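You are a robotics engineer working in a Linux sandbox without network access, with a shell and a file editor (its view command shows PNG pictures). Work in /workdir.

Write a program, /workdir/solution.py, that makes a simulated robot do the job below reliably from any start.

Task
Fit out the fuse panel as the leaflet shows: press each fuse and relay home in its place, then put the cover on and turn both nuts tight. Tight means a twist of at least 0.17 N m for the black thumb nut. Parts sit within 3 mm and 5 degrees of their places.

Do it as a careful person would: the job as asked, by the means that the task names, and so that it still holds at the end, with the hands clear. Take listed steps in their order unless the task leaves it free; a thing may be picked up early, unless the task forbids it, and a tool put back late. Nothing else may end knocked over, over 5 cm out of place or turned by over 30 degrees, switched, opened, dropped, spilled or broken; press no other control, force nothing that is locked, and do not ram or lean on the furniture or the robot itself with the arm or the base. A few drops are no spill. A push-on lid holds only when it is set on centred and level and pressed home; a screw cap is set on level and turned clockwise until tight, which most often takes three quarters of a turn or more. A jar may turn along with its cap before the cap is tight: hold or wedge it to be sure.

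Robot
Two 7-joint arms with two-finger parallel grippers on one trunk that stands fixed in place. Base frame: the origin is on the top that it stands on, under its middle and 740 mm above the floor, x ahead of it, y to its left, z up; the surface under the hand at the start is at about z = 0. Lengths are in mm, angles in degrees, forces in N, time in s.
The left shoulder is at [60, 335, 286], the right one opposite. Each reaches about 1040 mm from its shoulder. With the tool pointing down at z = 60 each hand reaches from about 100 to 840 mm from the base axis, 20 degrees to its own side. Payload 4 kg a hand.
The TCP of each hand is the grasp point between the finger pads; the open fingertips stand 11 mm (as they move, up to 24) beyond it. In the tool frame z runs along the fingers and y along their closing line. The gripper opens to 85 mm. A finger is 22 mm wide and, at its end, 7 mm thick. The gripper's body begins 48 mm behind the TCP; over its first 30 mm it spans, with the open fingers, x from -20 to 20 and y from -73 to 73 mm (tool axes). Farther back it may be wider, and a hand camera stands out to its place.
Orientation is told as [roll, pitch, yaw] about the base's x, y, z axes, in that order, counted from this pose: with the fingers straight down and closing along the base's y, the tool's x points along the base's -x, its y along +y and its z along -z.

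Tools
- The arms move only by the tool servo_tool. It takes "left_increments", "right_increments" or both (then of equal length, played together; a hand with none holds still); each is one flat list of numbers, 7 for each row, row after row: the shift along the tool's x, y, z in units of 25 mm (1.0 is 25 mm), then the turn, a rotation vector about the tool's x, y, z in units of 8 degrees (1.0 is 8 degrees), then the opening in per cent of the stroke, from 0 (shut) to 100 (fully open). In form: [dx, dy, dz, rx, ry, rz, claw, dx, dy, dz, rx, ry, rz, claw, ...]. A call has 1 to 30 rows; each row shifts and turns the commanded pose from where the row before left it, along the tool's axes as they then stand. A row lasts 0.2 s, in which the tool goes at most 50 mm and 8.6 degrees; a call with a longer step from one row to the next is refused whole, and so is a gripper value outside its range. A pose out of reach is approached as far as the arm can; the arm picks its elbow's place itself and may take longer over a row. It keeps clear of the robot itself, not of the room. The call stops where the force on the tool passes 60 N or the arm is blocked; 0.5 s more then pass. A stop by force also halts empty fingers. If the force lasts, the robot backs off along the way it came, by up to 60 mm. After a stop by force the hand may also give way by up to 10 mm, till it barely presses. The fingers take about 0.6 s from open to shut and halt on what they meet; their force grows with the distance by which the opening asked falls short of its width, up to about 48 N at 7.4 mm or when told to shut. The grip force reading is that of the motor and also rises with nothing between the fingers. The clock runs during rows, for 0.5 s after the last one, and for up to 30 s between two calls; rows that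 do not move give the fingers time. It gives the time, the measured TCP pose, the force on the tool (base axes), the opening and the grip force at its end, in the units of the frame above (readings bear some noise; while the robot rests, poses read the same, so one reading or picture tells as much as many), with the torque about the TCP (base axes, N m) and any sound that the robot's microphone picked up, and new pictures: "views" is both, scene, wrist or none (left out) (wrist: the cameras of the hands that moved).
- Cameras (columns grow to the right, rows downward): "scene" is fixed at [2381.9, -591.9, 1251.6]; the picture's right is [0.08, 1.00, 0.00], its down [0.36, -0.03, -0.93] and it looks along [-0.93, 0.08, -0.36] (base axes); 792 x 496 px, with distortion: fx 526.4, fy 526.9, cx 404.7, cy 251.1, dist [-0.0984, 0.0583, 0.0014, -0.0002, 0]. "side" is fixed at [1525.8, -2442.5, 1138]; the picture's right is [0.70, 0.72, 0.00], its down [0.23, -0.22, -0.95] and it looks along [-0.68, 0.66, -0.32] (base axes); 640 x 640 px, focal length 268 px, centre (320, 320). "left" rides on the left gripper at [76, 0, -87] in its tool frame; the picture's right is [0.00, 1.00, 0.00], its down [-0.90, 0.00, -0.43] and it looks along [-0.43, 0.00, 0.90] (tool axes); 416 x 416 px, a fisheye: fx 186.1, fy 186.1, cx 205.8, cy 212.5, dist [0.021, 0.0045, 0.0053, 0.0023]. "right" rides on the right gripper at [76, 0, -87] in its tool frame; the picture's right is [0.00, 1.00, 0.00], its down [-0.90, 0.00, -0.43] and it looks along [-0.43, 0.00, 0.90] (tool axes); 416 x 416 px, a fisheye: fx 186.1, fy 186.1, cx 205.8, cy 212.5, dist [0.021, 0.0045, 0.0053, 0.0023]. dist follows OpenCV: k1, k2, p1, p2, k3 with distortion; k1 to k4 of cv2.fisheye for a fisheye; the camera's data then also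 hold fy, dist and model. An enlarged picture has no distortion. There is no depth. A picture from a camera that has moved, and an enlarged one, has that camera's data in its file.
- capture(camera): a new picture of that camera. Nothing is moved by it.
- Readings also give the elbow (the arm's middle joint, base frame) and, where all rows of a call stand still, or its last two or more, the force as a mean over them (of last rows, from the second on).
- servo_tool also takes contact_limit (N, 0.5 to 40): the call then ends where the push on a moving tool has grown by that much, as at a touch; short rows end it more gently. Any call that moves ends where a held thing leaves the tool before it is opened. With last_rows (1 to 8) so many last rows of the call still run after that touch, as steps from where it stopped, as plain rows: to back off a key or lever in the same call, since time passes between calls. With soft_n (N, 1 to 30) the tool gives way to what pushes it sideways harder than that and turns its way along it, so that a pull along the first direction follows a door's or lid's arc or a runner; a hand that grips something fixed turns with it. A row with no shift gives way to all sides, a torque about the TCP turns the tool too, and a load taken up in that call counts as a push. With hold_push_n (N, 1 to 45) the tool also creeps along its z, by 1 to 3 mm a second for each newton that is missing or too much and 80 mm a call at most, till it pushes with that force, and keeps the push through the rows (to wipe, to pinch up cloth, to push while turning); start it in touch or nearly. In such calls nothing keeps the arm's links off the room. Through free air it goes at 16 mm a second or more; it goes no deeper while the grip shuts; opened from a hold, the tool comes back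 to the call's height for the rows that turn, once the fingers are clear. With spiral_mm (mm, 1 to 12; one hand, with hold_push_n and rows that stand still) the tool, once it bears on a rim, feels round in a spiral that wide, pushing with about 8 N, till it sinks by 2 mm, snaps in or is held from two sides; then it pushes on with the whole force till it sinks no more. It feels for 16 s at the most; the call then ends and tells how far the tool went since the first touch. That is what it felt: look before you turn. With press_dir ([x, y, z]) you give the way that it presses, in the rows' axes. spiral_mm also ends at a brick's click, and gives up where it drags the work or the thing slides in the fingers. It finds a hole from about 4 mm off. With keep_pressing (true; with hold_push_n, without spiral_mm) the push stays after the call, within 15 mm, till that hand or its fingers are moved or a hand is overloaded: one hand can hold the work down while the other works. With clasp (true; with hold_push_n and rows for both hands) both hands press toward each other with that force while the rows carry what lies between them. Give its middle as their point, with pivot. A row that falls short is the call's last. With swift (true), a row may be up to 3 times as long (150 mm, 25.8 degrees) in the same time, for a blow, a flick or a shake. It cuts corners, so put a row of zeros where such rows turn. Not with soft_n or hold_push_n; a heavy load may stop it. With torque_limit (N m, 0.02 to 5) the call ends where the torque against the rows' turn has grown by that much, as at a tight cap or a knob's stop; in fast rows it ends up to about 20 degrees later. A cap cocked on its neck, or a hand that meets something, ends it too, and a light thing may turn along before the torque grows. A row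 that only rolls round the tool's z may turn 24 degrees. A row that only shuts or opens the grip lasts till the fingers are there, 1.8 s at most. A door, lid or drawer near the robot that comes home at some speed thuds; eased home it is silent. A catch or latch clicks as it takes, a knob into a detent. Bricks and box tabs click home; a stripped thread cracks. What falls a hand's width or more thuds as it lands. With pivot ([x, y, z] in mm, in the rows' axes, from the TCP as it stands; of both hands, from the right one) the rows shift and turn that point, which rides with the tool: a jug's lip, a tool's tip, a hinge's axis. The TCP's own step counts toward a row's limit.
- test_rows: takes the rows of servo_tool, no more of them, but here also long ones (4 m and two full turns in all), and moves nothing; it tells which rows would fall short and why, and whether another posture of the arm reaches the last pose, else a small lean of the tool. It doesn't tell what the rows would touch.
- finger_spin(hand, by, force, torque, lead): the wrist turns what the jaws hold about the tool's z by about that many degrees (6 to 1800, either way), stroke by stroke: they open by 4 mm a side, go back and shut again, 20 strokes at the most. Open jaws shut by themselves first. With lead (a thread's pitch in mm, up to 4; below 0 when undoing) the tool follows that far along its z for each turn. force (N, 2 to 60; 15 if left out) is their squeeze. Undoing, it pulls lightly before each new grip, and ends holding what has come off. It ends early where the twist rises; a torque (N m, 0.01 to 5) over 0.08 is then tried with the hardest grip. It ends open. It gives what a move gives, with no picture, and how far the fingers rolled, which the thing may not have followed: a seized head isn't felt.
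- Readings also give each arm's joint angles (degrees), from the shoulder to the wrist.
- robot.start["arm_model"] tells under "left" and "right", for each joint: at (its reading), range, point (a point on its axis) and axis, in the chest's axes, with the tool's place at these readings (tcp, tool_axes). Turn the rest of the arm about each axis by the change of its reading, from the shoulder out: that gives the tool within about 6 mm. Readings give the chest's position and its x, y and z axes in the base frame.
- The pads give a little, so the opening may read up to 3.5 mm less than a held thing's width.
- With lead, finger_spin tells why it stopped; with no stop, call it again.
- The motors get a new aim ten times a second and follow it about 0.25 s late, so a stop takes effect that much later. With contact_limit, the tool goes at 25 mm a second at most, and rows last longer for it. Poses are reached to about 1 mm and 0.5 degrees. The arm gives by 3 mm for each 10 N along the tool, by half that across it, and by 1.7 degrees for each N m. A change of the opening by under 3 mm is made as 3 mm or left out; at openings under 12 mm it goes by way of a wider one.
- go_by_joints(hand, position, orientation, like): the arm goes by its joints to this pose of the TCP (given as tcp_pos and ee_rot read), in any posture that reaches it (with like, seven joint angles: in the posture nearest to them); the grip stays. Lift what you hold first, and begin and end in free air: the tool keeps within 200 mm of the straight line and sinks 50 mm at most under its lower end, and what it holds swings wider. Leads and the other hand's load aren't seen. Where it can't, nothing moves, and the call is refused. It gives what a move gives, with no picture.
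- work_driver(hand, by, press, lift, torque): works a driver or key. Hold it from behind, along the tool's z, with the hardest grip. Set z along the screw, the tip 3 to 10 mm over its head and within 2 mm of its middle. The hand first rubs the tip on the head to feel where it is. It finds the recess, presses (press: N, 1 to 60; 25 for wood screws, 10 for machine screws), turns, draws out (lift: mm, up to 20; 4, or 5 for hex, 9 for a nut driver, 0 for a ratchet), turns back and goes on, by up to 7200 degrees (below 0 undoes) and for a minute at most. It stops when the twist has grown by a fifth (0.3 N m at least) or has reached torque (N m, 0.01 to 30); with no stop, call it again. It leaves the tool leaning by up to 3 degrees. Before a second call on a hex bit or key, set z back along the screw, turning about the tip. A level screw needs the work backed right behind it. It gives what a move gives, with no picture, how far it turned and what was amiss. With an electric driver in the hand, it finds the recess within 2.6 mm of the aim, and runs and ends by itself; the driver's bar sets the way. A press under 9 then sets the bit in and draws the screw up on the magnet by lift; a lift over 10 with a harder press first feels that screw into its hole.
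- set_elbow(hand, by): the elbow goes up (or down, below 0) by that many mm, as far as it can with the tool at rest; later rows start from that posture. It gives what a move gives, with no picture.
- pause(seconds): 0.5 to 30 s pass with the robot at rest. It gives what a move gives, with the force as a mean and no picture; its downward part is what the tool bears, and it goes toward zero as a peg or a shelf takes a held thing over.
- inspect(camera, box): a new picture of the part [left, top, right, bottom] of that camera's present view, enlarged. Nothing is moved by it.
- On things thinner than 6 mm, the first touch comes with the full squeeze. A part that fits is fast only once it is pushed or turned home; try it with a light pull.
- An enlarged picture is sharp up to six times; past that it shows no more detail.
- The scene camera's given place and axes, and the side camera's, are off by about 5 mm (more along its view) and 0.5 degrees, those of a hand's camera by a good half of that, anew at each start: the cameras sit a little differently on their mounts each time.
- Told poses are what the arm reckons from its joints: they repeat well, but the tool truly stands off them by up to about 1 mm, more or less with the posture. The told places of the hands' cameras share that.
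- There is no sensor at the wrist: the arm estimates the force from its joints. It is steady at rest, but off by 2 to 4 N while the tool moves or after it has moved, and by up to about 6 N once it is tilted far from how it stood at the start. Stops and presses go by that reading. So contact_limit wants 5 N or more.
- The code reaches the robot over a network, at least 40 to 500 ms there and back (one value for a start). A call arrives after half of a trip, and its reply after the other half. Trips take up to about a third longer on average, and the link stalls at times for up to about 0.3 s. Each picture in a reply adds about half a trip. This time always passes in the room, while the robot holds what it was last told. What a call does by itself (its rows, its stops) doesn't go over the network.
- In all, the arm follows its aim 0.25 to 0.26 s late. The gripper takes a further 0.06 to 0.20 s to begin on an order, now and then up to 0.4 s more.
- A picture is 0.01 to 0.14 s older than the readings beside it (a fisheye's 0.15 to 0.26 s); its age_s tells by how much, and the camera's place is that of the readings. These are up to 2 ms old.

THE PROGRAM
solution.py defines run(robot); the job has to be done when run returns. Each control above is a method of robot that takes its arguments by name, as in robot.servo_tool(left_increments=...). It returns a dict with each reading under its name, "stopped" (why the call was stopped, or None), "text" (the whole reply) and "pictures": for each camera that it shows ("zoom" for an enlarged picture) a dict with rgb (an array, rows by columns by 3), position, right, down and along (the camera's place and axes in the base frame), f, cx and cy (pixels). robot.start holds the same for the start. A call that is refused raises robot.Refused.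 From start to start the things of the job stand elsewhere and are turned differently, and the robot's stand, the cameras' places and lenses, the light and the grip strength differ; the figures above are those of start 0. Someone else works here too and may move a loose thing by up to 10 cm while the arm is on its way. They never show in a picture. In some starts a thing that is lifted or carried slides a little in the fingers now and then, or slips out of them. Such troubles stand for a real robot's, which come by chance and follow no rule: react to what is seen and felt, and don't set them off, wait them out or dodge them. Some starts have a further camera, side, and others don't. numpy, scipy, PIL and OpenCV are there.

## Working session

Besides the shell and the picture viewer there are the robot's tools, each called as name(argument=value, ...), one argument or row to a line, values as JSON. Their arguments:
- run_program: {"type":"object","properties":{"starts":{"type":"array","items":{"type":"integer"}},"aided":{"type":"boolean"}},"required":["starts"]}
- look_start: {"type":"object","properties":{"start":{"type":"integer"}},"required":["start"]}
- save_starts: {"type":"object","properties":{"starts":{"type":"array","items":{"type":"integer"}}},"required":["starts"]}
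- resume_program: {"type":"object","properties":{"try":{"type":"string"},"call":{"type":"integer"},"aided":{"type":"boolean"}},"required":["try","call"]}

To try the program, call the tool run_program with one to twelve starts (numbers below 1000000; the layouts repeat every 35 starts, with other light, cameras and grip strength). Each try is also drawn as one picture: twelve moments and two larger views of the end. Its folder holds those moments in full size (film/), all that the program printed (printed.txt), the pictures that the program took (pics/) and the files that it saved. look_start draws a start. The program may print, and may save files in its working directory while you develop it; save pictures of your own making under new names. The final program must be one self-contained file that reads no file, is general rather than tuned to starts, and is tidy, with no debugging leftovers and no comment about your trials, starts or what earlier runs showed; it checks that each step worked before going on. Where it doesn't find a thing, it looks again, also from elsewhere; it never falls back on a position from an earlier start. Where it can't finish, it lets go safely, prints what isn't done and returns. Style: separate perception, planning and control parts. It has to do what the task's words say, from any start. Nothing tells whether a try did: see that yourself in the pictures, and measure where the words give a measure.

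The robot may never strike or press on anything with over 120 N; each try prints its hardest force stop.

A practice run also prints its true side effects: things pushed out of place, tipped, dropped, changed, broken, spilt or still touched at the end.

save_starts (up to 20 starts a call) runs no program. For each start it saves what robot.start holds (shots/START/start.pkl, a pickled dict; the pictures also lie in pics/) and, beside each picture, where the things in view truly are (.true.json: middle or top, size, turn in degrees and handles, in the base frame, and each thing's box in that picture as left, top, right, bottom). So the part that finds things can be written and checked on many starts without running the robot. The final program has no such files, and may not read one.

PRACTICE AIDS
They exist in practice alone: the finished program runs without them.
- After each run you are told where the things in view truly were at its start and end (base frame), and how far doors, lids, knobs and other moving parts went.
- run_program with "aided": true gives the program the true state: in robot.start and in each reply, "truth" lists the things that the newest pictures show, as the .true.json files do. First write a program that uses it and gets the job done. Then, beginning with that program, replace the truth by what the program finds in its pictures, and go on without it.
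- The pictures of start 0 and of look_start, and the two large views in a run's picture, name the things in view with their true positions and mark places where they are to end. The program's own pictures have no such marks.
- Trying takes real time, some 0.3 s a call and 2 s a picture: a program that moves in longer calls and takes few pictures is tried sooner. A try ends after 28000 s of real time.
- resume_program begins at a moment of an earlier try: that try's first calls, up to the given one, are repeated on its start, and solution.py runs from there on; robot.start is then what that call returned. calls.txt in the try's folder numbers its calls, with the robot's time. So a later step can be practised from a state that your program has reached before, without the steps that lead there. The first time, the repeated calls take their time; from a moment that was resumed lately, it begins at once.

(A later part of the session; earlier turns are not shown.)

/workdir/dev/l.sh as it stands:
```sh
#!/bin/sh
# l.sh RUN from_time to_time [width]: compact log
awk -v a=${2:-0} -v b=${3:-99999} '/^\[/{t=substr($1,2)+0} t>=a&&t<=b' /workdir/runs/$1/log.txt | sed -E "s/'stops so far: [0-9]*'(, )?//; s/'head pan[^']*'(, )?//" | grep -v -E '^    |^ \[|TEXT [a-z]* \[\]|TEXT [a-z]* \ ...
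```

run_program(
  starts=[1,3,7,8,9,11,12,13,15,16,28,33],
)

```text
start 1: the program ran to its end; ended at 1075 s after 573 calls; force stops 0; side effects: none; picture: runs/030_start1/film.png
truly, at the start (base frame, mm): panel cover middle [941.0, -44.0, 34.0], turned 155.0 degrees; yellow blade fuse middle [414.0, -238.0, 4.0], turned 130.0 degrees; yellow blade fuse middle [224.0, -293.0, 4.0], turned 120.0 degrees; yellow blade fuse middle [519.0, 82.0, 4.0], turned -91.0 degrees; yellow blade fuse middle [480.0, 10.0, 4.0], turned 114.0 degrees; green blade fuse middle [600.0, -184.0, 7.0], turned -90.0 degrees; green blade fuse middle [314.0, -296.0, 4.0], turned 117.0 degrees; green blade fuse middle [342.0, 100.0, 4.0], turned 75.0 degrees; orange blade fuse middle [257.0, 76.0, 4.0], turned -20.0 degrees; orange blade fuse middle [203.0, -55.0, 4.0], turned -9.0 degrees; red blade fuse middle [380.0, -335.0, 4.0], turned -119.0 degrees; blue blade fuse middle [100.0, -28.0, 4.0], turned 79.0 degrees; blue blade fuse middle [413.0, 4.0, 7.0], turned 90.0 degrees; brown relay middle [516.0, -237.0, 14.0], turned -26.0 degrees; white relay middle [150.0, -223.0, 14.0], turned -17.0 degrees; black relay middle [98.0, 57.0, 14.0], turned 9.0 degrees
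truly, at the end (base frame, mm): panel cover middle [941.0, -44.0, 34.0], turned 155.0 degrees; yellow blade fuse middle [414.0, -238.0, 4.0], turned 130.0 degrees; yellow blade fuse middle [224.0, -293.0, 4.0], turned 120.0 degrees; yellow blade fuse middle [519.0, 82.0, 4.0], turned -91.0 degrees; yellow blade fuse middle [480.0, 10.0, 4.0], turned 114.0 degrees; green blade fuse middle [600.0, -184.0, 7.0], turned -90.0 degrees; green blade fuse middle [314.0, -296.0, 4.0], turned 117.0 degrees; green blade fuse middle [342.0, 100.0, 4.0], turned 75.0 degrees; orange blade fuse middle [257.0, 76.0, 4.0], turned -20.0 degrees; orange blade fuse middle [203.0, -55.0, 4.0], turned -9.0 degrees; red blade fuse middle [380.0, -335.0, 4.0], turned -119.0 degrees; blue blade fuse middle [100.0, -28.0, 4.0], turned 79.0 degrees; blue blade fuse middle [413.0, 4.0, 7.0], turned 90.0 degrees; brown relay middle [464.0, -38.0, 32.0], turned 0.0 degrees; white relay middle [508.0, -38.0, 32.0], turned 0.0 degrees; black relay middle [552.0, -38.0, 32.0], turned 0.0 degrees
              ^^^^^^^^^^^^^^^^^^^^^^^^^^^^^^^^^^^^
SystemExit: too many surveys

start 3: the program ran to its end; ended at 2947 s after 1502 calls; force stops 0; side effects: none; picture: runs/030_start3/film.png
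truly, at the start (base frame, mm): panel cover middle [881.0, -10.0, 34.0], turned 138.0 degrees; yellow blade fuse middle [491.0, -237.0, 4.0], turned -64.0 degrees; yellow blade fuse middle [529.0, 108.0, 4.0], turned -80.0 degrees; yellow blade fuse middle [235.0, 116.0, 4.0], turned -111.0 degrees; yellow blade fuse middle [440.0, 93.0, 4.0], turned -176.0 degrees; green blade fuse middle [149.0, -31.0, 4.0], turned 125.0 degrees; green blade fuse middle [300.0, -163.0, 4.0], turned 54.0 degrees; green blade fuse middle [153.0, -176.0, 4.0], turned 67.0 degrees; orange blade fuse middle [595.0, -237.0, 4.0], turned -174.0 degrees; orange blade fuse middle [435.0, -110.0, 7.0], turned -4.0 degrees; red blade fuse middle [508.0, -139.0, 5.0], turned -106.0 degrees; blue blade fuse middle [609.0, 88.0, 4.0], turned -33.0 degrees; brown relay middle [215.0, 55.0, 16.0], turned 127.0 degrees; white relay middle [338.0, -268.0, 14.0], turned -39.0 degrees; black relay middle [397.0, 169.0, 14.0], turned 96.0 degrees; flasher relay middle [267.0, 164.0, 15.0], turned -92.0 degrees
truly, at the end (base frame, mm): panel cover middle [580.0, -38.0, 48.0], turned 0.0 degrees; yellow blade fuse middle [622.0, -40.0, 29.0], turned 0.0 degrees; yellow blade fuse middle [538.0, -86.0, 29.0], turned -180.0 degrees; yellow blade fuse middle [594.0, -86.0, 29.0], turned -180.0 degrees; yellow blade fuse middle [510.0, -40.0, 29.0], turned -180.0 degrees; green blade fuse middle [650.0, -40.0, 29.0], turned 180.0 degrees; green blade fuse middle [510.0, -86.0, 29.0], turned 180.0 degrees; green blade fuse middle [566.0, -40.0, 29.0], turned -180.0 degrees; orange blade fuse middle [650.0, -86.0, 28.0], turned 0.0 degrees; orange blade fuse middle [594.0, -40.0, 28.0], turned 180.0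 degrees; red blade fuse middle [566.0, -86.0, 29.0], turned 0.0 degrees; blue blade fuse middle [538.0, -40.0, 29.0], turned -180.0 degrees; blue blade fuse middle [622.0, -86.0, 29.0], turned 0.0 degrees; brown relay middle [514.0, 12.0, 32.0], turned 0.0 degrees; white relay middle [557.0, 12.0, 32.0], turned 0.0 degrees; black relay middle [601.0, 12.0, 32.0], turned 0.0 degrees

start 7: the program ran to its end; ended at 2840 s after 1393 calls; force stops 0; side effects: none; picture: runs/030_start7/film.png
truly, at the start (base frame, mm): panel cover middle [816.0, -237.0, 34.0], turned 22.0 degrees; yellow blade fuse middle [368.0, -187.0, 4.0], turned -89.0 degrees; yellow blade fuse middle [161.0, -171.0, 4.0], turned 26.0 degrees; yellow blade fuse middle [165.0, -30.0, 5.0], turned -172.0 degrees; yellow blade fuse middle [337.0, 20.0, 4.0], turned 163.0 degrees; green blade fuse middle [323.0, 81.0, 4.0], turned -11.0 degrees; green blade fuse middle [406.0, -168.0, 9.0], turned -90.0 degrees; green blade fuse middle [394.0, 30.0, 4.0], turned 81.0 degrees; orange blade fuse middle [419.0, -49.0, 8.0], turned -51.0 degrees; orange blade fuse middle [356.0, -274.0, 4.0], turned 126.0 degrees; red blade fuse middle [221.0, 67.0, 4.0], turned -162.0 degrees; blue blade fuse middle [452.0, -263.0, 4.0], turned -111.0 degrees; blue blade fuse middle [641.0, -21.0, 8.0], turned -60.0 degrees; brown relay middle [480.0, 44.0, 14.0], turned 37.0 degrees; white relay middle [476.0, -193.0, 14.0], turned 32.0 degrees; black relay middle [302.0, -57.0, 14.0], turned -45.0 degrees
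truly, at the end (base frame, mm): panel cover middle [531.0, -88.0, 48.0], turned -180.0 degrees; yellow blade fuse middle [572.0, -90.0, 29.0], turned 180.0 degrees; yellow blade fuse middle [460.0, -90.0, 28.0], turned 0.0 degrees; yellow blade fuse middle [488.0, -136.0, 29.0], turned 0.0 degrees; yellow blade fuse middle [544.0, -136.0, 28.0], turned -180.0 degrees; green blade fuse middle [516.0, -90.0, 29.0], turned -180.0 degrees; green blade fuse middle [600.0, -90.0, 29.0], turned 180.0 degrees; green blade fuse middle [460.0, -136.0, 28.0], turned -180.0 degrees; orange blade fuse middle [544.0, -90.0, 29.0], turned -180.0 degrees; orange blade fuse middle [600.0, -136.0, 29.0], turned -180.0 degrees; red blade fuse middle [516.0, -136.0, 29.0], turned -180.0 degrees; blue blade fuse middle [572.0, -136.0, 29.0], turned 180.0 degrees; blue blade fuse middle [488.0, -90.0, 28.0], turned -180.0 degrees; brown relay middle [464.0, -38.0, 32.0], turned 0.0 degrees; white relay middle [508.0, -38.0, 32.0], turned 0.0 degrees; black relay middle [552.0, -38.0, 32.0], turned -1.0 degrees

start 8: the program ran to its end; ended at 1084 s after 636 calls; force stops 0; side effects: none; picture: runs/030_start8/film.png
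truly, at the start (base frame, mm): panel cover middle [922.0, 13.0, 34.0], turned -173.0 degrees; yellow blade fuse middle [530.0, 116.0, 4.0], turned -139.0 degrees; yellow blade fuse middle [492.0, -293.0, 4.0], turned -40.0 degrees; yellow blade fuse middle [318.0, -175.0, 4.0], turned 33.0 degrees; yellow blade fuse middle [451.0, 95.0, 4.0], turned 135.0 degrees; green blade fuse middle [229.0, 63.0, 7.0], turned 102.0 degrees; green blade fuse middle [320.0, 110.0, 4.0], turned -45.0 degrees; green blade fuse middle [175.0, 132.0, 4.0], turned 8.0 degrees; orange blade fuse middle [536.0, 58.0, 6.0], turned 90.0 degrees; orange blade fuse middle [467.0, -229.0, 4.0], turned 142.0 degrees; red blade fuse middle [743.0, -7.0, 4.0], turned 94.0 degrees; blue blade fuse middle [155.0, -163.0, 4.0], turned -114.0 degrees; blue blade fuse middle [514.0, -164.0, 4.0], turned -103.0 degrees; brown relay middle [386.0, 115.0, 14.0], turned -83.0 degrees; white relay middle [475.0, 1.0, 18.0], turned 89.0 degrees; black relay middle [201.0, -237.0, 14.0], turned 127.0 degrees
truly, at the end (base frame, mm): panel cover middle [922.0, 13.0, 34.0], turned -173.0 degrees; yellow blade fuse middle [530.0, 116.0, 4.0], turned -139.0 degrees; yellow blade fuse middle [492.0, -293.0, 4.0], turned -40.0 degrees; yellow blade fuse middle [318.0, -175.0, 4.0], turned 33.0 degrees; yellow blade fuse middle [451.0, 95.0, 4.0], turned 135.0 degrees; green blade fuse middle [229.0, 63.0, 7.0], turned 102.0 degrees; green blade fuse middle [320.0, 110.0, 4.0], turned -45.0 degrees; green blade fuse middle [175.0, 132.0, 4.0], turned 8.0 degrees; orange blade fuse middle [536.0, 58.0, 6.0], turned 90.0 degrees; orange blade fuse middle [467.0, -229.0, 4.0], turned 142.0 degrees; red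 blade fuse middle [743.0, -7.0, 4.0], turned 94.0 degrees; blue blade fuse middle [155.0, -163.0, 4.0], turned -114.0 degrees; blue blade fuse middle [514.0, -164.0, 4.0], turned -103.0 degrees; brown relay middle [514.0, 12.0, 32.0], turned 0.0 degrees; white relay middle [558.0, 12.0, 32.0], turned 0.0 degrees; black relay middle [602.0, 12.0, 32.0], turned 0.0 degrees
              ^^^^^^^^^^^^^^^^^^^^^^^^^^^^^^^^^^^^
SystemExit: too many surveys

start 9: the program ran to its end; ended at 2938 s after 1417 calls; force stops 1, the hardest at 60 N; side effects: none; picture: runs/030_start9/film.png
truly, at the start (base frame, mm): panel cover middle [862.0, 69.0, 34.0], turned 150.0 degrees; yellow blade fuse middle [312.0, -283.0, 4.0], turned -9.0 degrees; yellow blade fuse middle [172.0, -294.0, 4.0], turned 120.0 degrees; yellow blade fuse middle [503.0, 52.0, 4.0], turned -1.0 degrees; yellow blade fuse middle [163.0, -181.0, 4.0], turned -125.0 degrees; green blade fuse middle [394.0, 64.0, 4.0], turned -25.0 degrees; green blade fuse middle [202.0, -54.0, 4.0], turned -130.0 degrees; green blade fuse middle [126.0, 53.0, 4.0], turned -132.0 degrees; orange blade fuse middle [112.0, -118.0, 4.0], turned 11.0 degrees; orange blade fuse middle [574.0, -278.0, 4.0], turned -152.0 degrees; red blade fuse middle [489.0, -256.0, 4.0], turned 75.0 degrees; blue blade fuse middle [278.0, -302.0, 4.0], turned -143.0 degrees; blue blade fuse middle [392.0, -25.0, 7.0], turned 180.0 degrees; brown relay middle [238.0, 25.0, 14.0], turned 137.0 degrees; white relay middle [407.0, -235.0, 14.0], turned -82.0 degrees; black relay middle [570.0, 50.0, 14.0], turned -139.0 degrees
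truly, at the end (base frame, mm): panel cover middle [530.0, -87.0, 48.0], turned 0.0 degrees; yellow blade fuse middle [488.0, -136.0, 29.0], turned 180.0 degrees; yellow blade fuse middle [544.0, -136.0, 28.0], turned 0.0 degrees; yellow blade fuse middle [572.0, -90.0, 29.0], turned -180.0 degrees; yellow blade fuse middle [460.0, -90.0, 29.0], turned -180.0 degrees; green blade fuse middle [600.0, -90.0, 29.0], turned -180.0 degrees; green blade fuse middle [460.0, -136.0, 28.0], turned 0.0 degrees; green blade fuse middle [516.0, -90.0, 29.0], turned -180.0 degrees; orange blade fuse middle [544.0, -90.0, 29.0], turned -180.0 degrees; orange blade fuse middle [600.0, -136.0, 28.0], turned 180.0 degrees; red blade fuse middle [516.0, -136.0, 29.0], turned 180.0 degrees; blue blade fuse middle [572.0, -136.0, 28.0], turned -180.0 degrees; blue blade fuse middle [488.0, -90.0, 28.0], turned -180.0 degrees; brown relay middle [464.0, -38.0, 32.0], turned 0.0 degrees; white relay middle [508.0, -38.0, 32.0], turned 0.0 degrees; black relay middle [552.0, -38.0, 32.0], turned 0.0 degrees

start 11: the program ran to its end; ended at 3473 s after 1656 calls; force stops 0; side effects: none; picture: runs/030_start11/film.png
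truly, at the start (base frame, mm): panel cover middle [922.0, 7.0, 34.0], turned 91.0 degrees; yellow blade fuse middle [201.0, 101.0, 4.0], turned -52.0 degrees; yellow blade fuse middle [436.0, -225.0, 4.0], turned -167.0 degrees; yellow blade fuse middle [148.0, -68.0, 4.0], turned 142.0 degrees; yellow blade fuse middle [551.0, 98.0, 4.0], turned -169.0 degrees; green blade fuse middle [658.0, -241.0, 4.0], turned 102.0 degrees; green blade fuse middle [348.0, 72.0, 4.0], turned -157.0 degrees; green blade fuse middle [415.0, -59.0, 6.0], turned 85.0 degrees; orange blade fuse middle [160.0, -143.0, 4.0], turned -104.0 degrees; orange blade fuse middle [299.0, -57.0, 4.0], turned -27.0 degrees; red blade fuse middle [477.0, 72.0, 4.0], turned 122.0 degrees; blue blade fuse middle [229.0, 53.0, 4.0], turned 90.0 degrees; blue blade fuse middle [264.0, -209.0, 4.0], turned -179.0 degrees; brown relay middle [364.0, -286.0, 14.0], turned 156.0 degrees; white relay middle [226.0, -102.0, 17.0], turned -180.0 degrees; black relay middle [461.0, 13.0, 14.0], turned -107.0 degrees
truly, at the end (base frame, mm): panel cover middle [580.0, -88.0, 48.0], turned 180.0 degrees; yellow blade fuse middle [538.0, -136.0, 29.0], turned 180.0 degrees; yellow blade fuse middle [510.0, -90.0, 29.0], turned 0.0 degrees; yellow blade fuse middle [594.0, -136.0, 29.0], turned -180.0 degrees; yellow blade fuse middle [622.0, -90.0, 29.0], turned -180.0 degrees; green blade fuse middle [566.0, -90.0, 29.0], turned 180.0 degrees; green blade fuse middle [650.0, -90.0, 29.0], turned -180.0 degrees; green blade fuse middle [510.0, -136.0, 29.0], turned 180.0 degrees; orange blade fuse middle [594.0, -90.0, 28.0], turned 0.0 degrees; orange blade fuse middle [650.0, -136.0, 28.0], turned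 -180.0 degrees; red blade fuse middle [566.0, -136.0, 28.0], turned 180.0 degrees; blue blade fuse middle [622.0, -136.0, 29.0], turned -180.0 degrees; blue blade fuse middle [538.0, -90.0, 28.0], turned -180.0 degrees; brown relay middle [514.0, -38.0, 32.0], turned 0.0 degrees; white relay middle [558.0, -38.0, 32.0], turned 0.0 degrees; black relay middle [602.0, -38.0, 32.0], turned 0.0 degrees

start 12: the program ran to its end; ended at 3096 s after 1363 calls; force stops 0; side effects: none; picture: runs/030_start12/film.png
truly, at the start (base frame, mm): panel cover middle [930.0, -132.0, 34.0], turned 83.0 degrees; yellow blade fuse middle [414.0, -334.0, 4.0], turned -149.0 degrees; yellow blade fuse middle [200.0, -234.0, 4.0], turned -26.0 degrees; yellow blade fuse middle [505.0, 52.0, 4.0], turned -17.0 degrees; yellow blade fuse middle [476.0, -232.0, 4.0], turned -50.0 degrees; green blade fuse middle [168.0, -33.0, 4.0], turned 8.0 degrees; green blade fuse middle [598.0, -254.0, 4.0], turned 69.0 degrees; green blade fuse middle [349.0, -216.0, 4.0], turned 167.0 degrees; orange blade fuse middle [220.0, 73.0, 4.0], turned -18.0 degrees; orange blade fuse middle [439.0, -102.0, 7.0], turned 0.0 degrees; red blade fuse middle [359.0, 55.0, 4.0], turned 124.0 degrees; blue blade fuse middle [746.0, 10.0, 4.0], turned 96.0 degrees; blue blade fuse middle [186.0, -103.0, 4.0], turned 28.0 degrees; brown relay middle [583.0, 52.0, 14.0], turned 61.0 degrees; white relay middle [428.0, 83.0, 14.0], turned -4.0 degrees; black relay middle [537.0, -262.0, 14.0], turned -72.0 degrees
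truly, at the end (base frame, mm): panel cover middle [581.0, -87.0, 48.0], turned 180.0 degrees; yellow blade fuse middle [538.0, -136.0, 29.0], turned 180.0 degrees; yellow blade fuse middle [622.0, -90.0, 28.0], turned 0.0 degrees; yellow blade fuse middle [594.0, -136.0, 28.0], turned -180.0 degrees; yellow blade fuse middle [510.0, -90.0, 29.0], turned 180.0 degrees; green blade fuse middle [566.0, -90.0, 29.0], turned -180.0 degrees; green blade fuse middle [510.0, -136.0, 29.0], turned 180.0 degrees; green blade fuse middle [650.0, -90.0, 28.0], turned 0.0 degrees; orange blade fuse middle [650.0, -136.0, 28.0], turned -180.0 degrees; orange blade fuse middle [594.0, -90.0, 29.0], turned 0.0 degrees; red blade fuse middle [566.0, -136.0, 28.0], turned 180.0 degrees; blue blade fuse middle [538.0, -90.0, 28.0], turned -180.0 degrees; blue blade fuse middle [622.0, -136.0, 29.0], turned -180.0 degrees; brown relay middle [514.0, -38.0, 32.0], turned 0.0 degrees; white relay middle [558.0, -38.0, 32.0], turned 0.0 degrees; black relay middle [602.0, -38.0, 32.0], turned 0.0 degrees

start 13: the program ran to its end; ended at 2870 s after 1387 calls; force stops 0; side effects: none; picture: runs/030_start13/film.png
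truly, at the start (base frame, mm): panel cover middle [920.0, -34.0, 34.0], turned 11.0 degrees; yellow blade fuse middle [320.0, -172.0, 4.0], turned 75.0 degrees; yellow blade fuse middle [339.0, 107.0, 4.0], turned 55.0 degrees; yellow blade fuse middle [264.0, 87.0, 4.0], turned -44.0 degrees; yellow blade fuse middle [261.0, -159.0, 4.0], turned 43.0 degrees; green blade fuse middle [490.0, -208.0, 4.0], turned -40.0 degrees; green blade fuse middle [578.0, 56.0, 4.0], turned 90.0 degrees; green blade fuse middle [158.0, 106.0, 4.0], turned -161.0 degrees; orange blade fuse middle [218.0, -78.0, 6.0], turned -180.0 degrees; orange blade fuse middle [616.0, -236.0, 4.0], turned 151.0 degrees; red blade fuse middle [455.0, 106.0, 4.0], turned -112.0 degrees; blue blade fuse middle [229.0, -7.0, 4.0], turned 36.0 degrees; blue blade fuse middle [483.0, -128.0, 7.0], turned -90.0 degrees; brown relay middle [244.0, -216.0, 14.0], turned 85.0 degrees; white relay middle [442.0, -62.0, 15.0], turned 0.0 degrees; black relay middle [543.0, 133.0, 14.0], turned -123.0 degrees
truly, at the end (base frame, mm): panel cover middle [580.0, -37.0, 48.0], turned 180.0 degrees; yellow blade fuse middle [622.0, -40.0, 28.0], turned 180.0 degrees; yellow blade fuse middle [510.0, -40.0, 29.0], turned -180.0 degrees; yellow blade fuse middle [594.0, -86.0, 28.0], turned -180.0 degrees; yellow blade fuse middle [538.0, -86.0, 29.0], turned 180.0 degrees; green blade fuse middle [510.0, -86.0, 29.0], turned 180.0 degrees; green blade fuse middle [650.0, -40.0, 28.0], turned -180.0 degrees; green blade fuse middle [566.0, -40.0, 28.0], turned 180.0 degrees; orange blade fuse middle [594.0, -40.0, 28.0], turned 0.0 degrees; orange blade fuse middle [650.0, -86.0, 29.0], turned -180.0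 degrees; red blade fuse middle [566.0, -86.0, 28.0], turned -180.0 degrees; blue blade fuse middle [538.0, -40.0, 29.0], turned 0.0 degrees; blue blade fuse middle [622.0, -86.0, 28.0], turned 0.0 degrees; brown relay middle [514.0, 12.0, 32.0], turned -1.0 degrees; white relay middle [557.0, 12.0, 32.0], turned 0.0 degrees; black relay middle [602.0, 12.0, 32.0], turned 0.0 degrees

start 15: the program ran to its end; ended at 3073 s after 1341 calls; force stops 1, the hardest at 60 N; side effects: none; picture: runs/030_start15/film.png
truly, at the start (base frame, mm): panel cover middle [900.0, -49.0, 34.0], turned 169.0 degrees; yellow blade fuse middle [476.0, 45.0, 4.0], turned 168.0 degrees; yellow blade fuse middle [364.0, 64.0, 4.0], turned 78.0 degrees; yellow blade fuse middle [202.0, -203.0, 4.0], turned -37.0 degrees; yellow blade fuse middle [429.0, 52.0, 4.0], turned 37.0 degrees; green blade fuse middle [517.0, -182.0, 7.0], turned -90.0 degrees; green blade fuse middle [536.0, 4.0, 7.0], turned 90.0 degrees; green blade fuse middle [304.0, 49.0, 4.0], turned 17.0 degrees; orange blade fuse middle [219.0, 86.0, 4.0], turned -109.0 degrees; orange blade fuse middle [260.0, -213.0, 4.0], turned 105.0 degrees; red blade fuse middle [263.0, -59.0, 4.0], turned 1.0 degrees; blue blade fuse middle [415.0, -235.0, 4.0], turned -127.0 degrees; blue blade fuse middle [645.0, 72.0, 4.0], turned -164.0 degrees; brown relay middle [482.0, -289.0, 14.0], turned -115.0 degrees; white relay middle [125.0, -36.0, 14.0], turned -76.0 degrees; black relay middle [339.0, -299.0, 14.0], turned 173.0 degrees
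truly, at the end (base frame, mm): panel cover middle [531.0, -88.0, 48.0], turned 180.0 degrees; yellow blade fuse middle [488.0, -136.0, 29.0], turned 0.0 degrees; yellow blade fuse middle [572.0, -90.0, 28.0], turned 180.0 degrees; yellow blade fuse middle [544.0, -136.0, 29.0], turned 180.0 degrees; yellow blade fuse middle [460.0, -90.0, 29.0], turned -180.0 degrees; green blade fuse middle [460.0, -136.0, 28.0], turned -180.0 degrees; green blade fuse middle [600.0, -90.0, 29.0], turned -180.0 degrees; green blade fuse middle [516.0, -90.0, 28.0], turned -180.0 degrees; orange blade fuse middle [544.0, -90.0, 28.0], turned -180.0 degrees; orange blade fuse middle [600.0, -136.0, 28.0], turned -180.0 degrees; red blade fuse middle [516.0, -136.0, 28.0], turned -180.0 degrees; blue blade fuse middle [488.0, -90.0, 29.0], turned 180.0 degrees; blue blade fuse middle [572.0, -136.0, 28.0], turned -180.0 degrees; brown relay middle [464.0, -38.0, 32.0], turned -1.0 degrees; white relay middle [507.0, -38.0, 32.0], turned 0.0 degrees; black relay middle [552.0, -38.0, 32.0], turned 0.0 degrees

start 16: the program ran to its end; ended at 2645 s after 1308 calls; force stops 0; side effects: none; picture: runs/030_start16/film.png
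truly, at the start (base frame, mm): panel cover middle [957.0, -55.0, 34.0], turned 136.0 degrees; yellow blade fuse middle [228.0, -276.0, 4.0], turned -101.0 degrees; yellow blade fuse middle [178.0, 58.0, 4.0], turned 117.0 degrees; yellow blade fuse middle [323.0, 165.0, 4.0], turned -138.0 degrees; yellow blade fuse middle [539.0, 118.0, 4.0], turned -73.0 degrees; green blade fuse middle [476.0, 111.0, 4.0], turned -49.0 degrees; green blade fuse middle [155.0, -121.0, 4.0], turned -44.0 degrees; green blade fuse middle [261.0, 117.0, 4.0], turned 31.0 degrees; orange blade fuse middle [573.0, -174.0, 4.0], turned 89.0 degrees; orange blade fuse middle [492.0, -251.0, 4.0], turned -77.0 degrees; red blade fuse middle [492.0, -137.0, 6.0], turned -90.0 degrees; blue blade fuse middle [614.0, 58.0, 6.0], turned 108.0 degrees; blue blade fuse middle [499.0, -188.0, 4.0], turned -172.0 degrees; brown relay middle [398.0, 136.0, 14.0], turned 161.0 degrees; white relay middle [186.0, -27.0, 14.0], turned 56.0 degrees; black relay middle [270.0, -186.0, 14.0], turned -121.0 degrees
truly, at the end (base frame, mm): panel cover middle [580.0, -39.0, 48.0], turned 0.0 degrees; yellow blade fuse middle [594.0, -86.0, 28.0], turned -180.0 degrees; yellow blade fuse middle [622.0, -40.0, 29.0], turned -180.0 degrees; yellow blade fuse middle [510.0, -40.0, 29.0], turned -180.0 degrees; yellow blade fuse middle [538.0, -86.0, 28.0], turned -180.0 degrees; green blade fuse middle [650.0, -40.0, 28.0], turned -180.0 degrees; green blade fuse middle [566.0, -40.0, 28.0], turned -180.0 degrees; green blade fuse middle [510.0, -86.0, 29.0], turned -180.0 degrees; orange blade fuse middle [594.0, -40.0, 29.0], turned 180.0 degrees; orange blade fuse middle [650.0, -86.0, 28.0],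 turned 180.0 degrees; red blade fuse middle [566.0, -86.0, 29.0], turned 0.0 degrees; blue blade fuse middle [622.0, -86.0, 28.0], turned 180.0 degrees; blue blade fuse middle [538.0, -40.0, 29.0], turned 180.0 degrees; brown relay middle [513.0, 12.0, 32.0], turned 0.0 degrees; white relay middle [557.0, 12.0, 32.0], turned 0.0 degrees; black relay middle [602.0, 12.0, 32.0], turned 0.0 degrees

start 28: the program ran to its end; ended at 2838 s after 1441 calls; force stops 0; side effects: none; picture: runs/030_start28/film.png
truly, at the start (base frame, mm): panel cover middle [929.0, -97.0, 34.0], turned -18.0 degrees; yellow blade fuse middle [491.0, -274.0, 4.0], turned 73.0 degrees; yellow blade fuse middle [281.0, -303.0, 4.0], turned -78.0 degrees; yellow blade fuse middle [355.0, -272.0, 4.0], turned 143.0 degrees; yellow blade fuse middle [631.0, 19.0, 4.0], turned -11.0 degrees; green blade fuse middle [529.0, -213.0, 4.0], turned -118.0 degrees; green blade fuse middle [660.0, -254.0, 4.0], turned -105.0 degrees; green blade fuse middle [203.0, -275.0, 4.0], turned -85.0 degrees; orange blade fuse middle [181.0, 51.0, 4.0], turned -45.0 degrees; orange blade fuse middle [240.0, 43.0, 4.0], turned -107.0 degrees; red blade fuse middle [382.0, 59.0, 4.0], turned -62.0 degrees; blue blade fuse middle [441.0, -173.0, 8.0], turned -169.0 degrees; blue blade fuse middle [713.0, -127.0, 7.0], turned 0.0 degrees; brown relay middle [168.0, -173.0, 14.0], turned -76.0 degrees; white relay middle [433.0, -11.0, 18.0], turned -178.0 degrees; black relay middle [429.0, -256.0, 14.0], turned 147.0 degrees
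truly, at the end (base frame, mm): panel cover middle [480.0, -320.0, 34.0], turned -60.0 degrees; yellow blade fuse middle [538.0, -136.0, 29.0], turned 180.0 degrees; yellow blade fuse middle [594.0, -136.0, 28.0], turned 0.0 degrees; yellow blade fuse middle [510.0, -90.0, 29.0], turned 180.0 degrees; yellow blade fuse middle [622.0, -90.0, 28.0], turned -180.0 degrees; green blade fuse middle [566.0, -90.0, 29.0], turned 180.0 degrees; green blade fuse middle [650.0, -90.0, 29.0], turned -180.0 degrees; green blade fuse middle [510.0, -136.0, 29.0], turned 0.0 degrees; orange blade fuse middle [594.0, -90.0, 28.0], turned -180.0 degrees; orange blade fuse middle [650.0, -136.0, 29.0], turned -180.0 degrees; red blade fuse middle [566.0, -136.0, 29.0], turned -180.0 degrees; blue blade fuse middle [622.0, -136.0, 28.0], turned 180.0 degrees; blue blade fuse middle [538.0, -90.0, 28.0], turned 0.0 degrees; brown relay middle [514.0, -38.0, 32.0], turned 0.0 degrees; white relay middle [558.0, -38.0, 32.0], turned 0.0 degrees; black relay middle [601.0, -38.0, 33.0], turned 0.0 degrees

start 33: the program ran to its end; ended at 2829 s after 1396 calls; force stops 0; side effects: none; picture: runs/030_start33/film.png
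truly, at the start (base frame, mm): panel cover middle [942.0, 21.0, 34.0], turned 124.0 degrees; yellow blade fuse middle [614.0, -186.0, 5.0], turned -88.0 degrees; yellow blade fuse middle [464.0, -150.0, 8.0], turned -165.0 degrees; yellow blade fuse middle [535.0, -226.0, 4.0], turned -163.0 degrees; yellow blade fuse middle [539.0, 116.0, 4.0], turned -64.0 degrees; green blade fuse middle [685.0, -269.0, 4.0], turned 42.0 degrees; green blade fuse middle [368.0, 59.0, 4.0], turned -105.0 degrees; green blade fuse middle [443.0, 66.0, 4.0], turned -27.0 degrees; orange blade fuse middle [148.0, -182.0, 4.0], turned 19.0 degrees; orange blade fuse middle [150.0, -100.0, 4.0], turned 96.0 degrees; red blade fuse middle [378.0, -280.0, 4.0], turned 67.0 degrees; blue blade fuse middle [346.0, -218.0, 4.0], turned -151.0 degrees; blue blade fuse middle [248.0, -272.0, 4.0], turned 8.0 degrees; brown relay middle [603.0, 60.0, 14.0], turned 109.0 degrees; white relay middle [318.0, 129.0, 14.0], turned -146.0 degrees; black relay middle [439.0, -29.0, 18.0], turned 178.0 degrees
truly, at the end (base frame, mm): panel cover middle [580.0, -88.0, 48.0], turned 180.0 degrees; yellow blade fuse middle [538.0, -136.0, 29.0], turned 0.0 degrees; yellow blade fuse middle [510.0, -90.0, 29.0], turned 180.0 degrees; yellow blade fuse middle [594.0, -136.0, 28.0], turned -180.0 degrees; yellow blade fuse middle [622.0, -90.0, 29.0], turned -180.0 degrees; green blade fuse middle [650.0, -90.0, 28.0], turned -180.0 degrees; green blade fuse middle [510.0, -136.0, 28.0], turned -180.0 degrees; green blade fuse middle [566.0, -90.0, 28.0], turned -180.0 degrees; orange blade fuse middle [650.0, -136.0, 29.0], turned -180.0 degrees; orange blade fuse middle [594.0, -90.0, 28.0],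 turned -180.0 degrees; red blade fuse middle [566.0, -136.0, 29.0], turned -180.0 degrees; blue blade fuse middle [538.0, -90.0, 29.0], turned 180.0 degrees; blue blade fuse middle [622.0, -136.0, 29.0], turned -180.0 degrees; brown relay middle [514.0, -38.0, 32.0], turned 0.0 degrees; white relay middle [558.0, -38.0, 32.0], turned 0.0 degrees; black relay middle [601.0, -38.0, 32.0], turned 0.0 degrees
```

```bash
cd /workdir; python dev/s.py 030 '*' 700
```

```text
030_start1 [1074s c573] S.
   [215s c119|brown relay] the right jaws shut to 0.0 mm on the brown relay.ll...S
   [828s c406|flasher relay] the flasher relay slipped from the right hand.lSS
030_start3 [2947s c1490] S.rr.l.rr.p.......rr.d.drr...rrrr
   [1714s c963|blue fuse] the left arm fell short by 14 mm and 1 degrees.dll.ld<1893s c1074 thud>
   [1893s c1074|cover] the cover slipped from the right hand.lSd..d
   [2947s c1490|thumb nut] The panel is fitted out, covered and screwed tight.
030_start7 [2840s c1390] S....p..
   [646s c373|yellow fuse] the right jaws shut to 0.0 mm on the yellow fuse.lg.l.ld..r..d.rr..d..ld..
   [2840s c1390|thumb nut] The panel is fitted out, covered and screwed tight.
030_start8 [1084s c632] S..dr.lrrr.@
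   [674s c355|flasher relay] the left arm fell short by 11 mm and 2 degrees.lSSS
   [983s c594|flasher relay] no flasher relay is to be seen.l
030_start9 [2938s c1411] S.rrrr..r.p...l.
   [923s c517|yellow fuse] the left jaws shut to 0.0 mm on the yellow fuse.ldr...d..dp....ldd..@
   [2938s c1411|thumb nut] The panel is fitted out, covered and screwed tight.
030_start11 [3472s c1649] S...rr.rrp.rr.....d@
   [1300s c652|green fuse] the right arm fell short by 10 mm and 1 degrees.l
   [1362s c683|green fuse] the right arm fell short by 57 mm and 1 degrees.d
   [1364s c684|green fuse] the right arm fell short by 140 mm and 4 degrees.d
   [1366s c685|green fuse] the right arm fell short by 141 mm and 4 degrees.d!d
   [1370s c687|green fuse] the right arm fell short by 51 mm and 1 degrees..d!d
   [1372s c689|green fuse] the right arm fell short by 50 mm and 1 degrees.d
   [1374s c690|green fuse] the right arm fell short by 51 mm and 1 degrees.d!d
   [1377s c692|green fuse] the right arm fell short by 633 mm and 76 degrees.d
   [1379s c693|green fuse] the right arm fell short 
030_start12 [3096s c1359] S....p.l.l.l...r..drrr..p..l.ld..
   [3096s c1359|thumb nut] The panel is fitted out, covered and screwed tight.
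030_start13 [2870s c1378] S.rrr..r.p....r....@p.r.r.rr..l
   [1771s c963|cover] the cover slipped from the right hand.lSd..d@
   [2870s c1378|thumb nut] The panel is fitted out, covered and screwed tight.
030_start15 [3073s c1339] S....p.r
   [698s c330|yellow fuse] the yellow fuse slipped from the left hand.l..r...d.d...d...l
   [2126s c1037|cover] the left arm fell short by 9 mm and 0 degrees.dl.@.@
   [3073s c1339|thumb nut] The panel is fitted out, covered and screwed tight.
030_start16 [2644s c1304] S....p....r.....p.rr..drp.l
   [1735s c1000|cover] the right arm fell short by 10 mm and 1 degrees.dl..@
   [2644s c1304|thumb nut] The panel is fitted out, covered and screwed tight.
030_start28 [2838s c1439] S..r..
   [546s c282|flasher relay] the right jaws shut to 32.6 mm on the flasher relay.dlp..dp..p..dr.@
   [1512s c788|green fuse] the right arm fell short by 7 mm and 1 degrees.l<1560s c814 pop>......l
   [2102s c1112|cover] the right arm fell short by 8 mm and 0 degrees.dl
   [2152s c1141|cover] no free way for the right arm.dl!dl!dl!dl!.dll!dl!dl!dl!dl!dl!dl
   [2838s c1439|cover] Not done: 1 x cover, 2 x thumb nut
030_start33 [2829s c1389] S.
   [191s c121|brown relay] the left jaws shut to 0.0 mm on the brown relay.l.rr.r.rp..@..d.p.d.......l
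   [1858s c1050|cover] the right arm fell short by 13 mm and 1 degrees.drrrl..d
   [2829s c1389|thumb nut] The panel is fitted out, covered and screwed tight.
```

```bash
cd /workdir; ls runs | tail -3; grep -h REFUSED runs/030*/log.txt | sed -E 's/.*refused: //; s/ \[.*//' | cut -c1-190 | sed -E 's/[0-9]+/N/g' | sort | uniq -c; for s in 3 8 11 15 16 28 33; do echo "-- $s"; grep -m2 -B3 "fell short" runs/030_start$s/log.txt | grep -v -E "refine|^--" | sed -E 's/ +/ /g; s/the (left|right) arm refused: [^[]*//; s/, "stopped in row.*as was asked.*//' | cut -c1-190; done
```

```text
030_start7
030_start8
030_start9
     60 it found no way there; nothing moved
-- 3
[1697s c959] REFUSED [ 7. 18. 1. 78. -3. 81. 79.] [ 48. 34. 2. 77. -12. 59. -42.]
[1703s c960] REFUSED [22. 24. 2. 78. -6. 73. 37.] [ 48. 34. 2. 77. -12. 59. -42.]
[1708s c961] REFUSED [ 37. 29. 5. 78. -11. 66. -1.] [ 48. 34. 2. 77. -12. 59. -42.]
[1714s c963] PRINT Setback: the left arm fell short by 14 mm and 1 degrees.
-- 8
[667s c349] TEXT left ['the left tool went since the first touch: [-0.9, 1.2, -3.6]']
[667s c349] feel_round 4 12 -> None L [644.7 12.4 66.1] F [12.9 -4.4 1.1] w 29.7
[671s c353] press 18 -> False L [644.4 12.9 65.8] F [13. -4.8 0.8] w 29.7
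[674s c355] PRINT Setback: the left arm fell short by 11 mm and 2 degrees.
-- 11
[1292s c645] feel_round 4 12 -> None R [651.2 -88.8 60.5] F [ -6.7 -14.3 12.3] w 8.7
[1297s c649] TEXT right ['heard: snap']
[1298s c650] press 38 -> True R [650.2 -89.4 55.7] F [ -2.7 -11.9 3.8] w 8.7
[1300s c652] PRINT Setback: the right arm fell short by 10 mm and 1 degrees.
[1358s c681] feel [ -0. -0.3 -22.3] 8 -> False R [650.6 -91. 49.1] F [ 0.2 -0.8 0.8] w 43.7
[1360s c682] shut hold[ 0.4 0. 14. ]z[-0.01 0. 1. ]w29.2 16.1 42.2 -> None R [650.5 -89.5 50. ] F [1.1 1.7 0.4] w 29.2
[1362s c683] TEXT right ['stopped in row 2 (right hand): the arm was blocked; the commanded pose is now the measured one']
[1362s c683] PRINT Setback: the right arm fell short by 57 mm and 1 degrees.
-- 15
[2120s c1034] settle [863.3 -39.9 99.8] [ 0. 0. 23.5] -> None L [863.2 -39.6 100. ] F [-0.2 -1.5 -1. ] w 30.0
[2124s c1035] feel [ 24.8 -4.8 -25.2] 8 -> False L [888.2 -44.7 74.9] F [ 0.9 -1.3 1.5] w 29.6
[2125s c1036] shut hold[-3.3 0. 19.6]z[-0.71 0. 0.7 ]w16 8.8 29.0 -> None L [887.8 -45.3 75.4] F [-0.4 -1.9 2.8] w 15.9
[2126s c1037] PRINT Setback: the left arm fell short by 9 mm and 0 degrees.
-- 16
[1731s c997] settle [939.2 -73.2 77.6] [ 0. 0. 14.8] -> None R [938.5 -73.2 77.4] F [ 0.2 -1.8 3.3] w 74.4
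[1732s c998] feel [10.7 10.9 -9.6] 8 -> False R [949.4 -61.8 68.2] F [ 0.1 -1.7 4.4] w 74.4
[1734s c999] shut hold[ 3.1 0. 12.4]z[ 0.85 -0. 0.53]w60 33.0 73.0 -> None R [950.1 -62.3 70.1] F [-0.2 -1.5 7.2] w 60.1
[1735s c1000] PRINT Setback: the right arm fell short by 10 mm and 1 degrees.
-- 28
[1503s c781] feel_round 4 12 -> None R [ 511.1 -136. 63.6] F [-8.7 7.4 8.2] w 8.9
[1508s c785] TEXT right ['heard: snap']
[1508s c786] press 38 -> True R [ 510.1 -136.3 58.3] F [-6.6 8.3 0.3] w 8.9
[1512s c788] PRINT Setback: the right arm fell short by 7 mm and 1 degrees.
[2097s c1109] settle [893.8 -85.7 99.6] [ 0. 0. 23.5] -> None R [893.4 -85.7 99.5] F [ 1.9 -2.1 0.6] w 29.6
[2100s c1110] feel [ 24. -7.8 -25.2] 8 -> False R [918.1 -93.5 74.9] F [-0.8 -1.4 3.9] w 30.0
[2101s c1111] shut hold[ 3.6 -0. 19.6]z[0.71 0. 0.71]w16 8.8 29.0 -> None R [918.4 -93.2 75.4] F [-1.7 -2. 5.6] w 15.9
[2102s c1112] PRINT Setback: the right arm fell short by 8 mm and 0 degrees.
-- 33
[1853s c1047] settle [921. 7.3 77.5] [ 0. 0. 14.8] -> None R [920.7 7.7 77.5] F [1.8 1.5 1.9] w 74.4
[1855s c1048] feel [12.7 8.6 -9.6] 8 -> False R [933.8 16.5 68.1] F [1.8 3.9 3.7] w 74.4
[1856s c1049] shut hold[-3.4 0. 12. ]z[-0.85 0. 0.53]w60 33.0 73.0 -> None R [933.8 15.8 69.2] F [1.8 3.2 3.4] w 60.0
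[1858s c1050] PRINT Setback: the right arm fell short by 13 mm and 1 degrees.
```

```bash
cd /workdir && F='s/ +/ /g; s/the (left|right) arm refused: [^[]*//; s/, "stopped in row.*as was asked.*//; s/ c[0-9]+\]/]/'; for s in 3 13 15; do echo "-- $s"; grep -m1 -B4 "slipped" runs/030_start$s/log.txt | grep -v -E "refine|^--|feel" | sed -E "$F" | cut -c1-140; done; for s in 9 15; do echo "-- force $s"; grep -B3 -A1 -i -E "TEXT.*(passed|60 N|overload|force)" runs/030_start$s/log.txt | grep -v "as was asked" | sed -E "$F" | cut -c1-220 | head -8; done; echo "-- 1"; dev/l.sh 030_start1 560 870 130 | grep -v -E "settle|feel" | sed -E "$F" | tail -22; cd dev; OMP_NUM_THREADS=1 python why.py 030_start28 0 | cut -c1-250; ./l.sh 030_start28 2100 2153 140 | grep -E "shut|PUT|PICK"
```

```text
-- 3
[1888s] shut hold[-0.1 -0. 14.3]z[-0.71 -0. 0.7 ]w60 33.0 73.0 -> None R [873.9 -15.7 71.9] F [ 0.4 -1.2 6.1] w 60.2
[1889s] SET_DOWN R
[1893s] TEXT right ['heard: thud', 'stopped (right hand): the held thing left the tool; the commanded pose is now the measured one']
[1893s] PRINT Setback: the cover slipped from the right hand.
-- 13
[1766s] settle [883. -41.2 99.7] [ 0. 0. 23.5] -> None R [882.5 -41.3 99.9] F [ 0.6 -0.3 -2.3] w 30.4
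[1769s] shut hold[-3.2 0. 19.6]z[-0.71 0. 0.71]w16 8.8 29.0 -> None R [908.3 -36. 75.2] F [ 0.3 -0.5 0.4] w 16.0
[1771s] TEXT right ['stopped in row 2 (right hand): the held thing left the tool; the commanded pose is now the measured one']
[1771s] PRINT Setback: the cover slipped from the right hand.
-- 15
[693s] shut hold[ 0.1 -0. 22.4]z[1. 0. 0.]w29.2 16.1 42.2 -> None L [434. 56.7 26.7] F [0.8 1.9 0.9] w 28.8
[694s] HAND_OVER L [459.6 -89. 34.8]
[694s] REFUSED [ 35. 36. -1. 100. 1. 44. 107.] [ 42. 45. 1. 100. -88. 33. -54.]
[698s] TEXT left ['stopped in row 17 (left hand): the held thing left the tool; the commanded pose is now the measured one']
[698s] PRINT Setback: the yellow fuse slipped from the left hand.
-- force 9
[310s] refine v 66 [-1.56 0.02 0.07 -0.02 0.67 0.06] 0.83
[312s] settle [463.1 -35.9 72. ] [[-3.2 -8.8 44. ]
 [-3.3 8.8 44. ]] -> None R [463.3 -35.9 71.8] F [-0.5 0.4 -0.2] w 28.1
[315s] feel [ -0. -0. -23.5] 10 -> True R [463.2 -36.1 62.5] F [ 0.5 -0.7 -0.6] w 28.1
--
[389s] refine v 74 [-0.78 -0.14 0.31 -0.08 0.09 0.05] 0.50
[392s] settle [507.3 -37.1 72.8] [[-2.1 -8.9 44.8]
 [-2.1 8.7 44.8]] -> None L [507.1 -37.5 72.2] F [0.2 0.5 0. ] w 28.1
-- force 15
[254s] refine v 66 [ 0.63 0.05 0.91 0.02 0.15 -0. ] 0.30
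[257s] settle [463.6 -38.7 73.1] [[-0.4 -8.8 45.1]
 [-0.3 8.8 45.2]] -> None L [463.5 -38.8 72.1] F [ 1.6 1. -0.3] w 28.1
[260s] feel [ -0. -0. -23.5] 10 -> True L [463.6 -38.8 62.5] F [2.5 0.1 0.5] w 28.1
--
[396s] refine v 74 [ 0.42 -0.02 0.25 -0.02 -0.65 0.04] 0.56
[400s] settle [507.5 -37.6 73.2] [[-1.8 -8.9 45.1]
 [-1.8 8.7 45.2]] -> None R [507.7 -37.7 73.2] F [-1.4 0.6 -0.6] w 28.1
-- 1
[572s] shut hold[-0.4 0 20 ]z[0 0 1.]w28 24.5 29.5 -> None R [419.3 -236.3 102.5] F [-1.1 4.1 -0.3] w 28.5
[575s] refine v 95 [-0.13 -0.67 0.43 -0.03 1.19 0.03] 0.75
[585s] PLUG_IN R [552. -38. 37.]
[598s] refine v 96 [0.27 -0.3 0 0 0 0 ] 0.80
[598s] refine v 97 [-0.77 0.03 1.5 0.12 0.44 -0.07] 0.60
[612s] TEXT right ['heard: snap']
[613s] press 38 -> True R [551.4 -37.4 58. ] F [1.1 0 -3.4] w 28.0
[616s] ==== FIT flasher relay [596. -37.9 40.8] real 735 [32. 44. 1. 76. 0 59. 59.] [-5. 14. 3. 86. -1. 80 -38.]
[650s] locate v 98 0.21 [309. -181.] <flasher relay [307.1 -181.8 15.4] up[0.87 -0.5 0 ] s=0.10>
[678s] locate v 101 0.12 [106. 84.] <flasher relay [67.9 61.2 25.4] up[-0.17 0.63 -0.76] s=0.09>
[695s] locate v 104 0.12 [112. 40.] <flasher relay [108.9 15.5 17.3] up[-0.87 -0.5 0 ] s=0.00>
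[695s] SURVEY
[808s] locate v 151 0.49 [265. -203.] <flasher relay [265.2 -203.5 15.3] up[-0.87 0.49 0 ] s=0.66>
[808s] PICK <flasher relay [265.2 -203.5 15.3] up[-0.87 0.49 0 ] s=0.66> [596. -37.9 40.8]
[820s] refine v 154 [0.37 0.29 0 0 0 -0.01] 0.73
[826s] shut hold[-0.3 0 16.8]z[0.97 0 -0.26]w30.0 16.5 43.0 -> None R [268.7 -199.9 31.6] F [-0.9 0.8 0.3] w 29.5
[828s] TEXT right ['stopped in row 2 (right hand): the held thing left the tool; the commanded pose is now the measured one']
[828s] PRINT Setback: the flasher relay slipped from the right hand.
[828s] RECOVER
[832s] LOOK_ROUND [268.8 -200.6 92. ]
no free way for the right arm 2 goals; now [ 480.8 -320.   127.9] [  1.7  27.9   0.9 106.6  -0.8  45.6  29.3] ok nobs 96
[580.  -87.9 143.4] [ 0.  0. -1.] [-0. -1. -0.] 601.0 [([26, 44, 2, 72, -2, 64, -114], 'gap 7 box18 obs67[710. -92.  58.]'), ([39, 45, 28, 73, -22, 67, -100], 'gap 7 box18 obs67[710. -92.  58.]')]
[580.  -87.5 143.4] [-0. -0. -1.] [ 0.  1. -0.] 602.0 [([26, 44, 2, 72, -1, 64, 66], 'gap 7 box18 obs67[710. -92.  58.]'), ([13, 46, -25, 71, 20, 66, 52], 'gap 7 box18 obs67[710. -92.  58.]')]
[2101s c1111] shut hold[3.6 0 19.6]z[0.71 0 0.71]w16 8.8 29.0 -> None R [918.4 -93.2 75.4] F [-1.7 -2. 5.6] w 15.9
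[2139s c1133] PICK <cover [480.7 -320.5 58.8] up[-0.01 0 -1. ] s=0.66> [580 -87.7 73. ]
[2150s c1140] shut hold[-0.1 0 10.4]z[0 0 1.]w60 33.0 73.0 -> None R [480.7 -320.3 69.6] F [-1.7 0.1 4.4] w 59.9
[2152s c1141] PUT_COVER R [580 -87.7 73. ]
```

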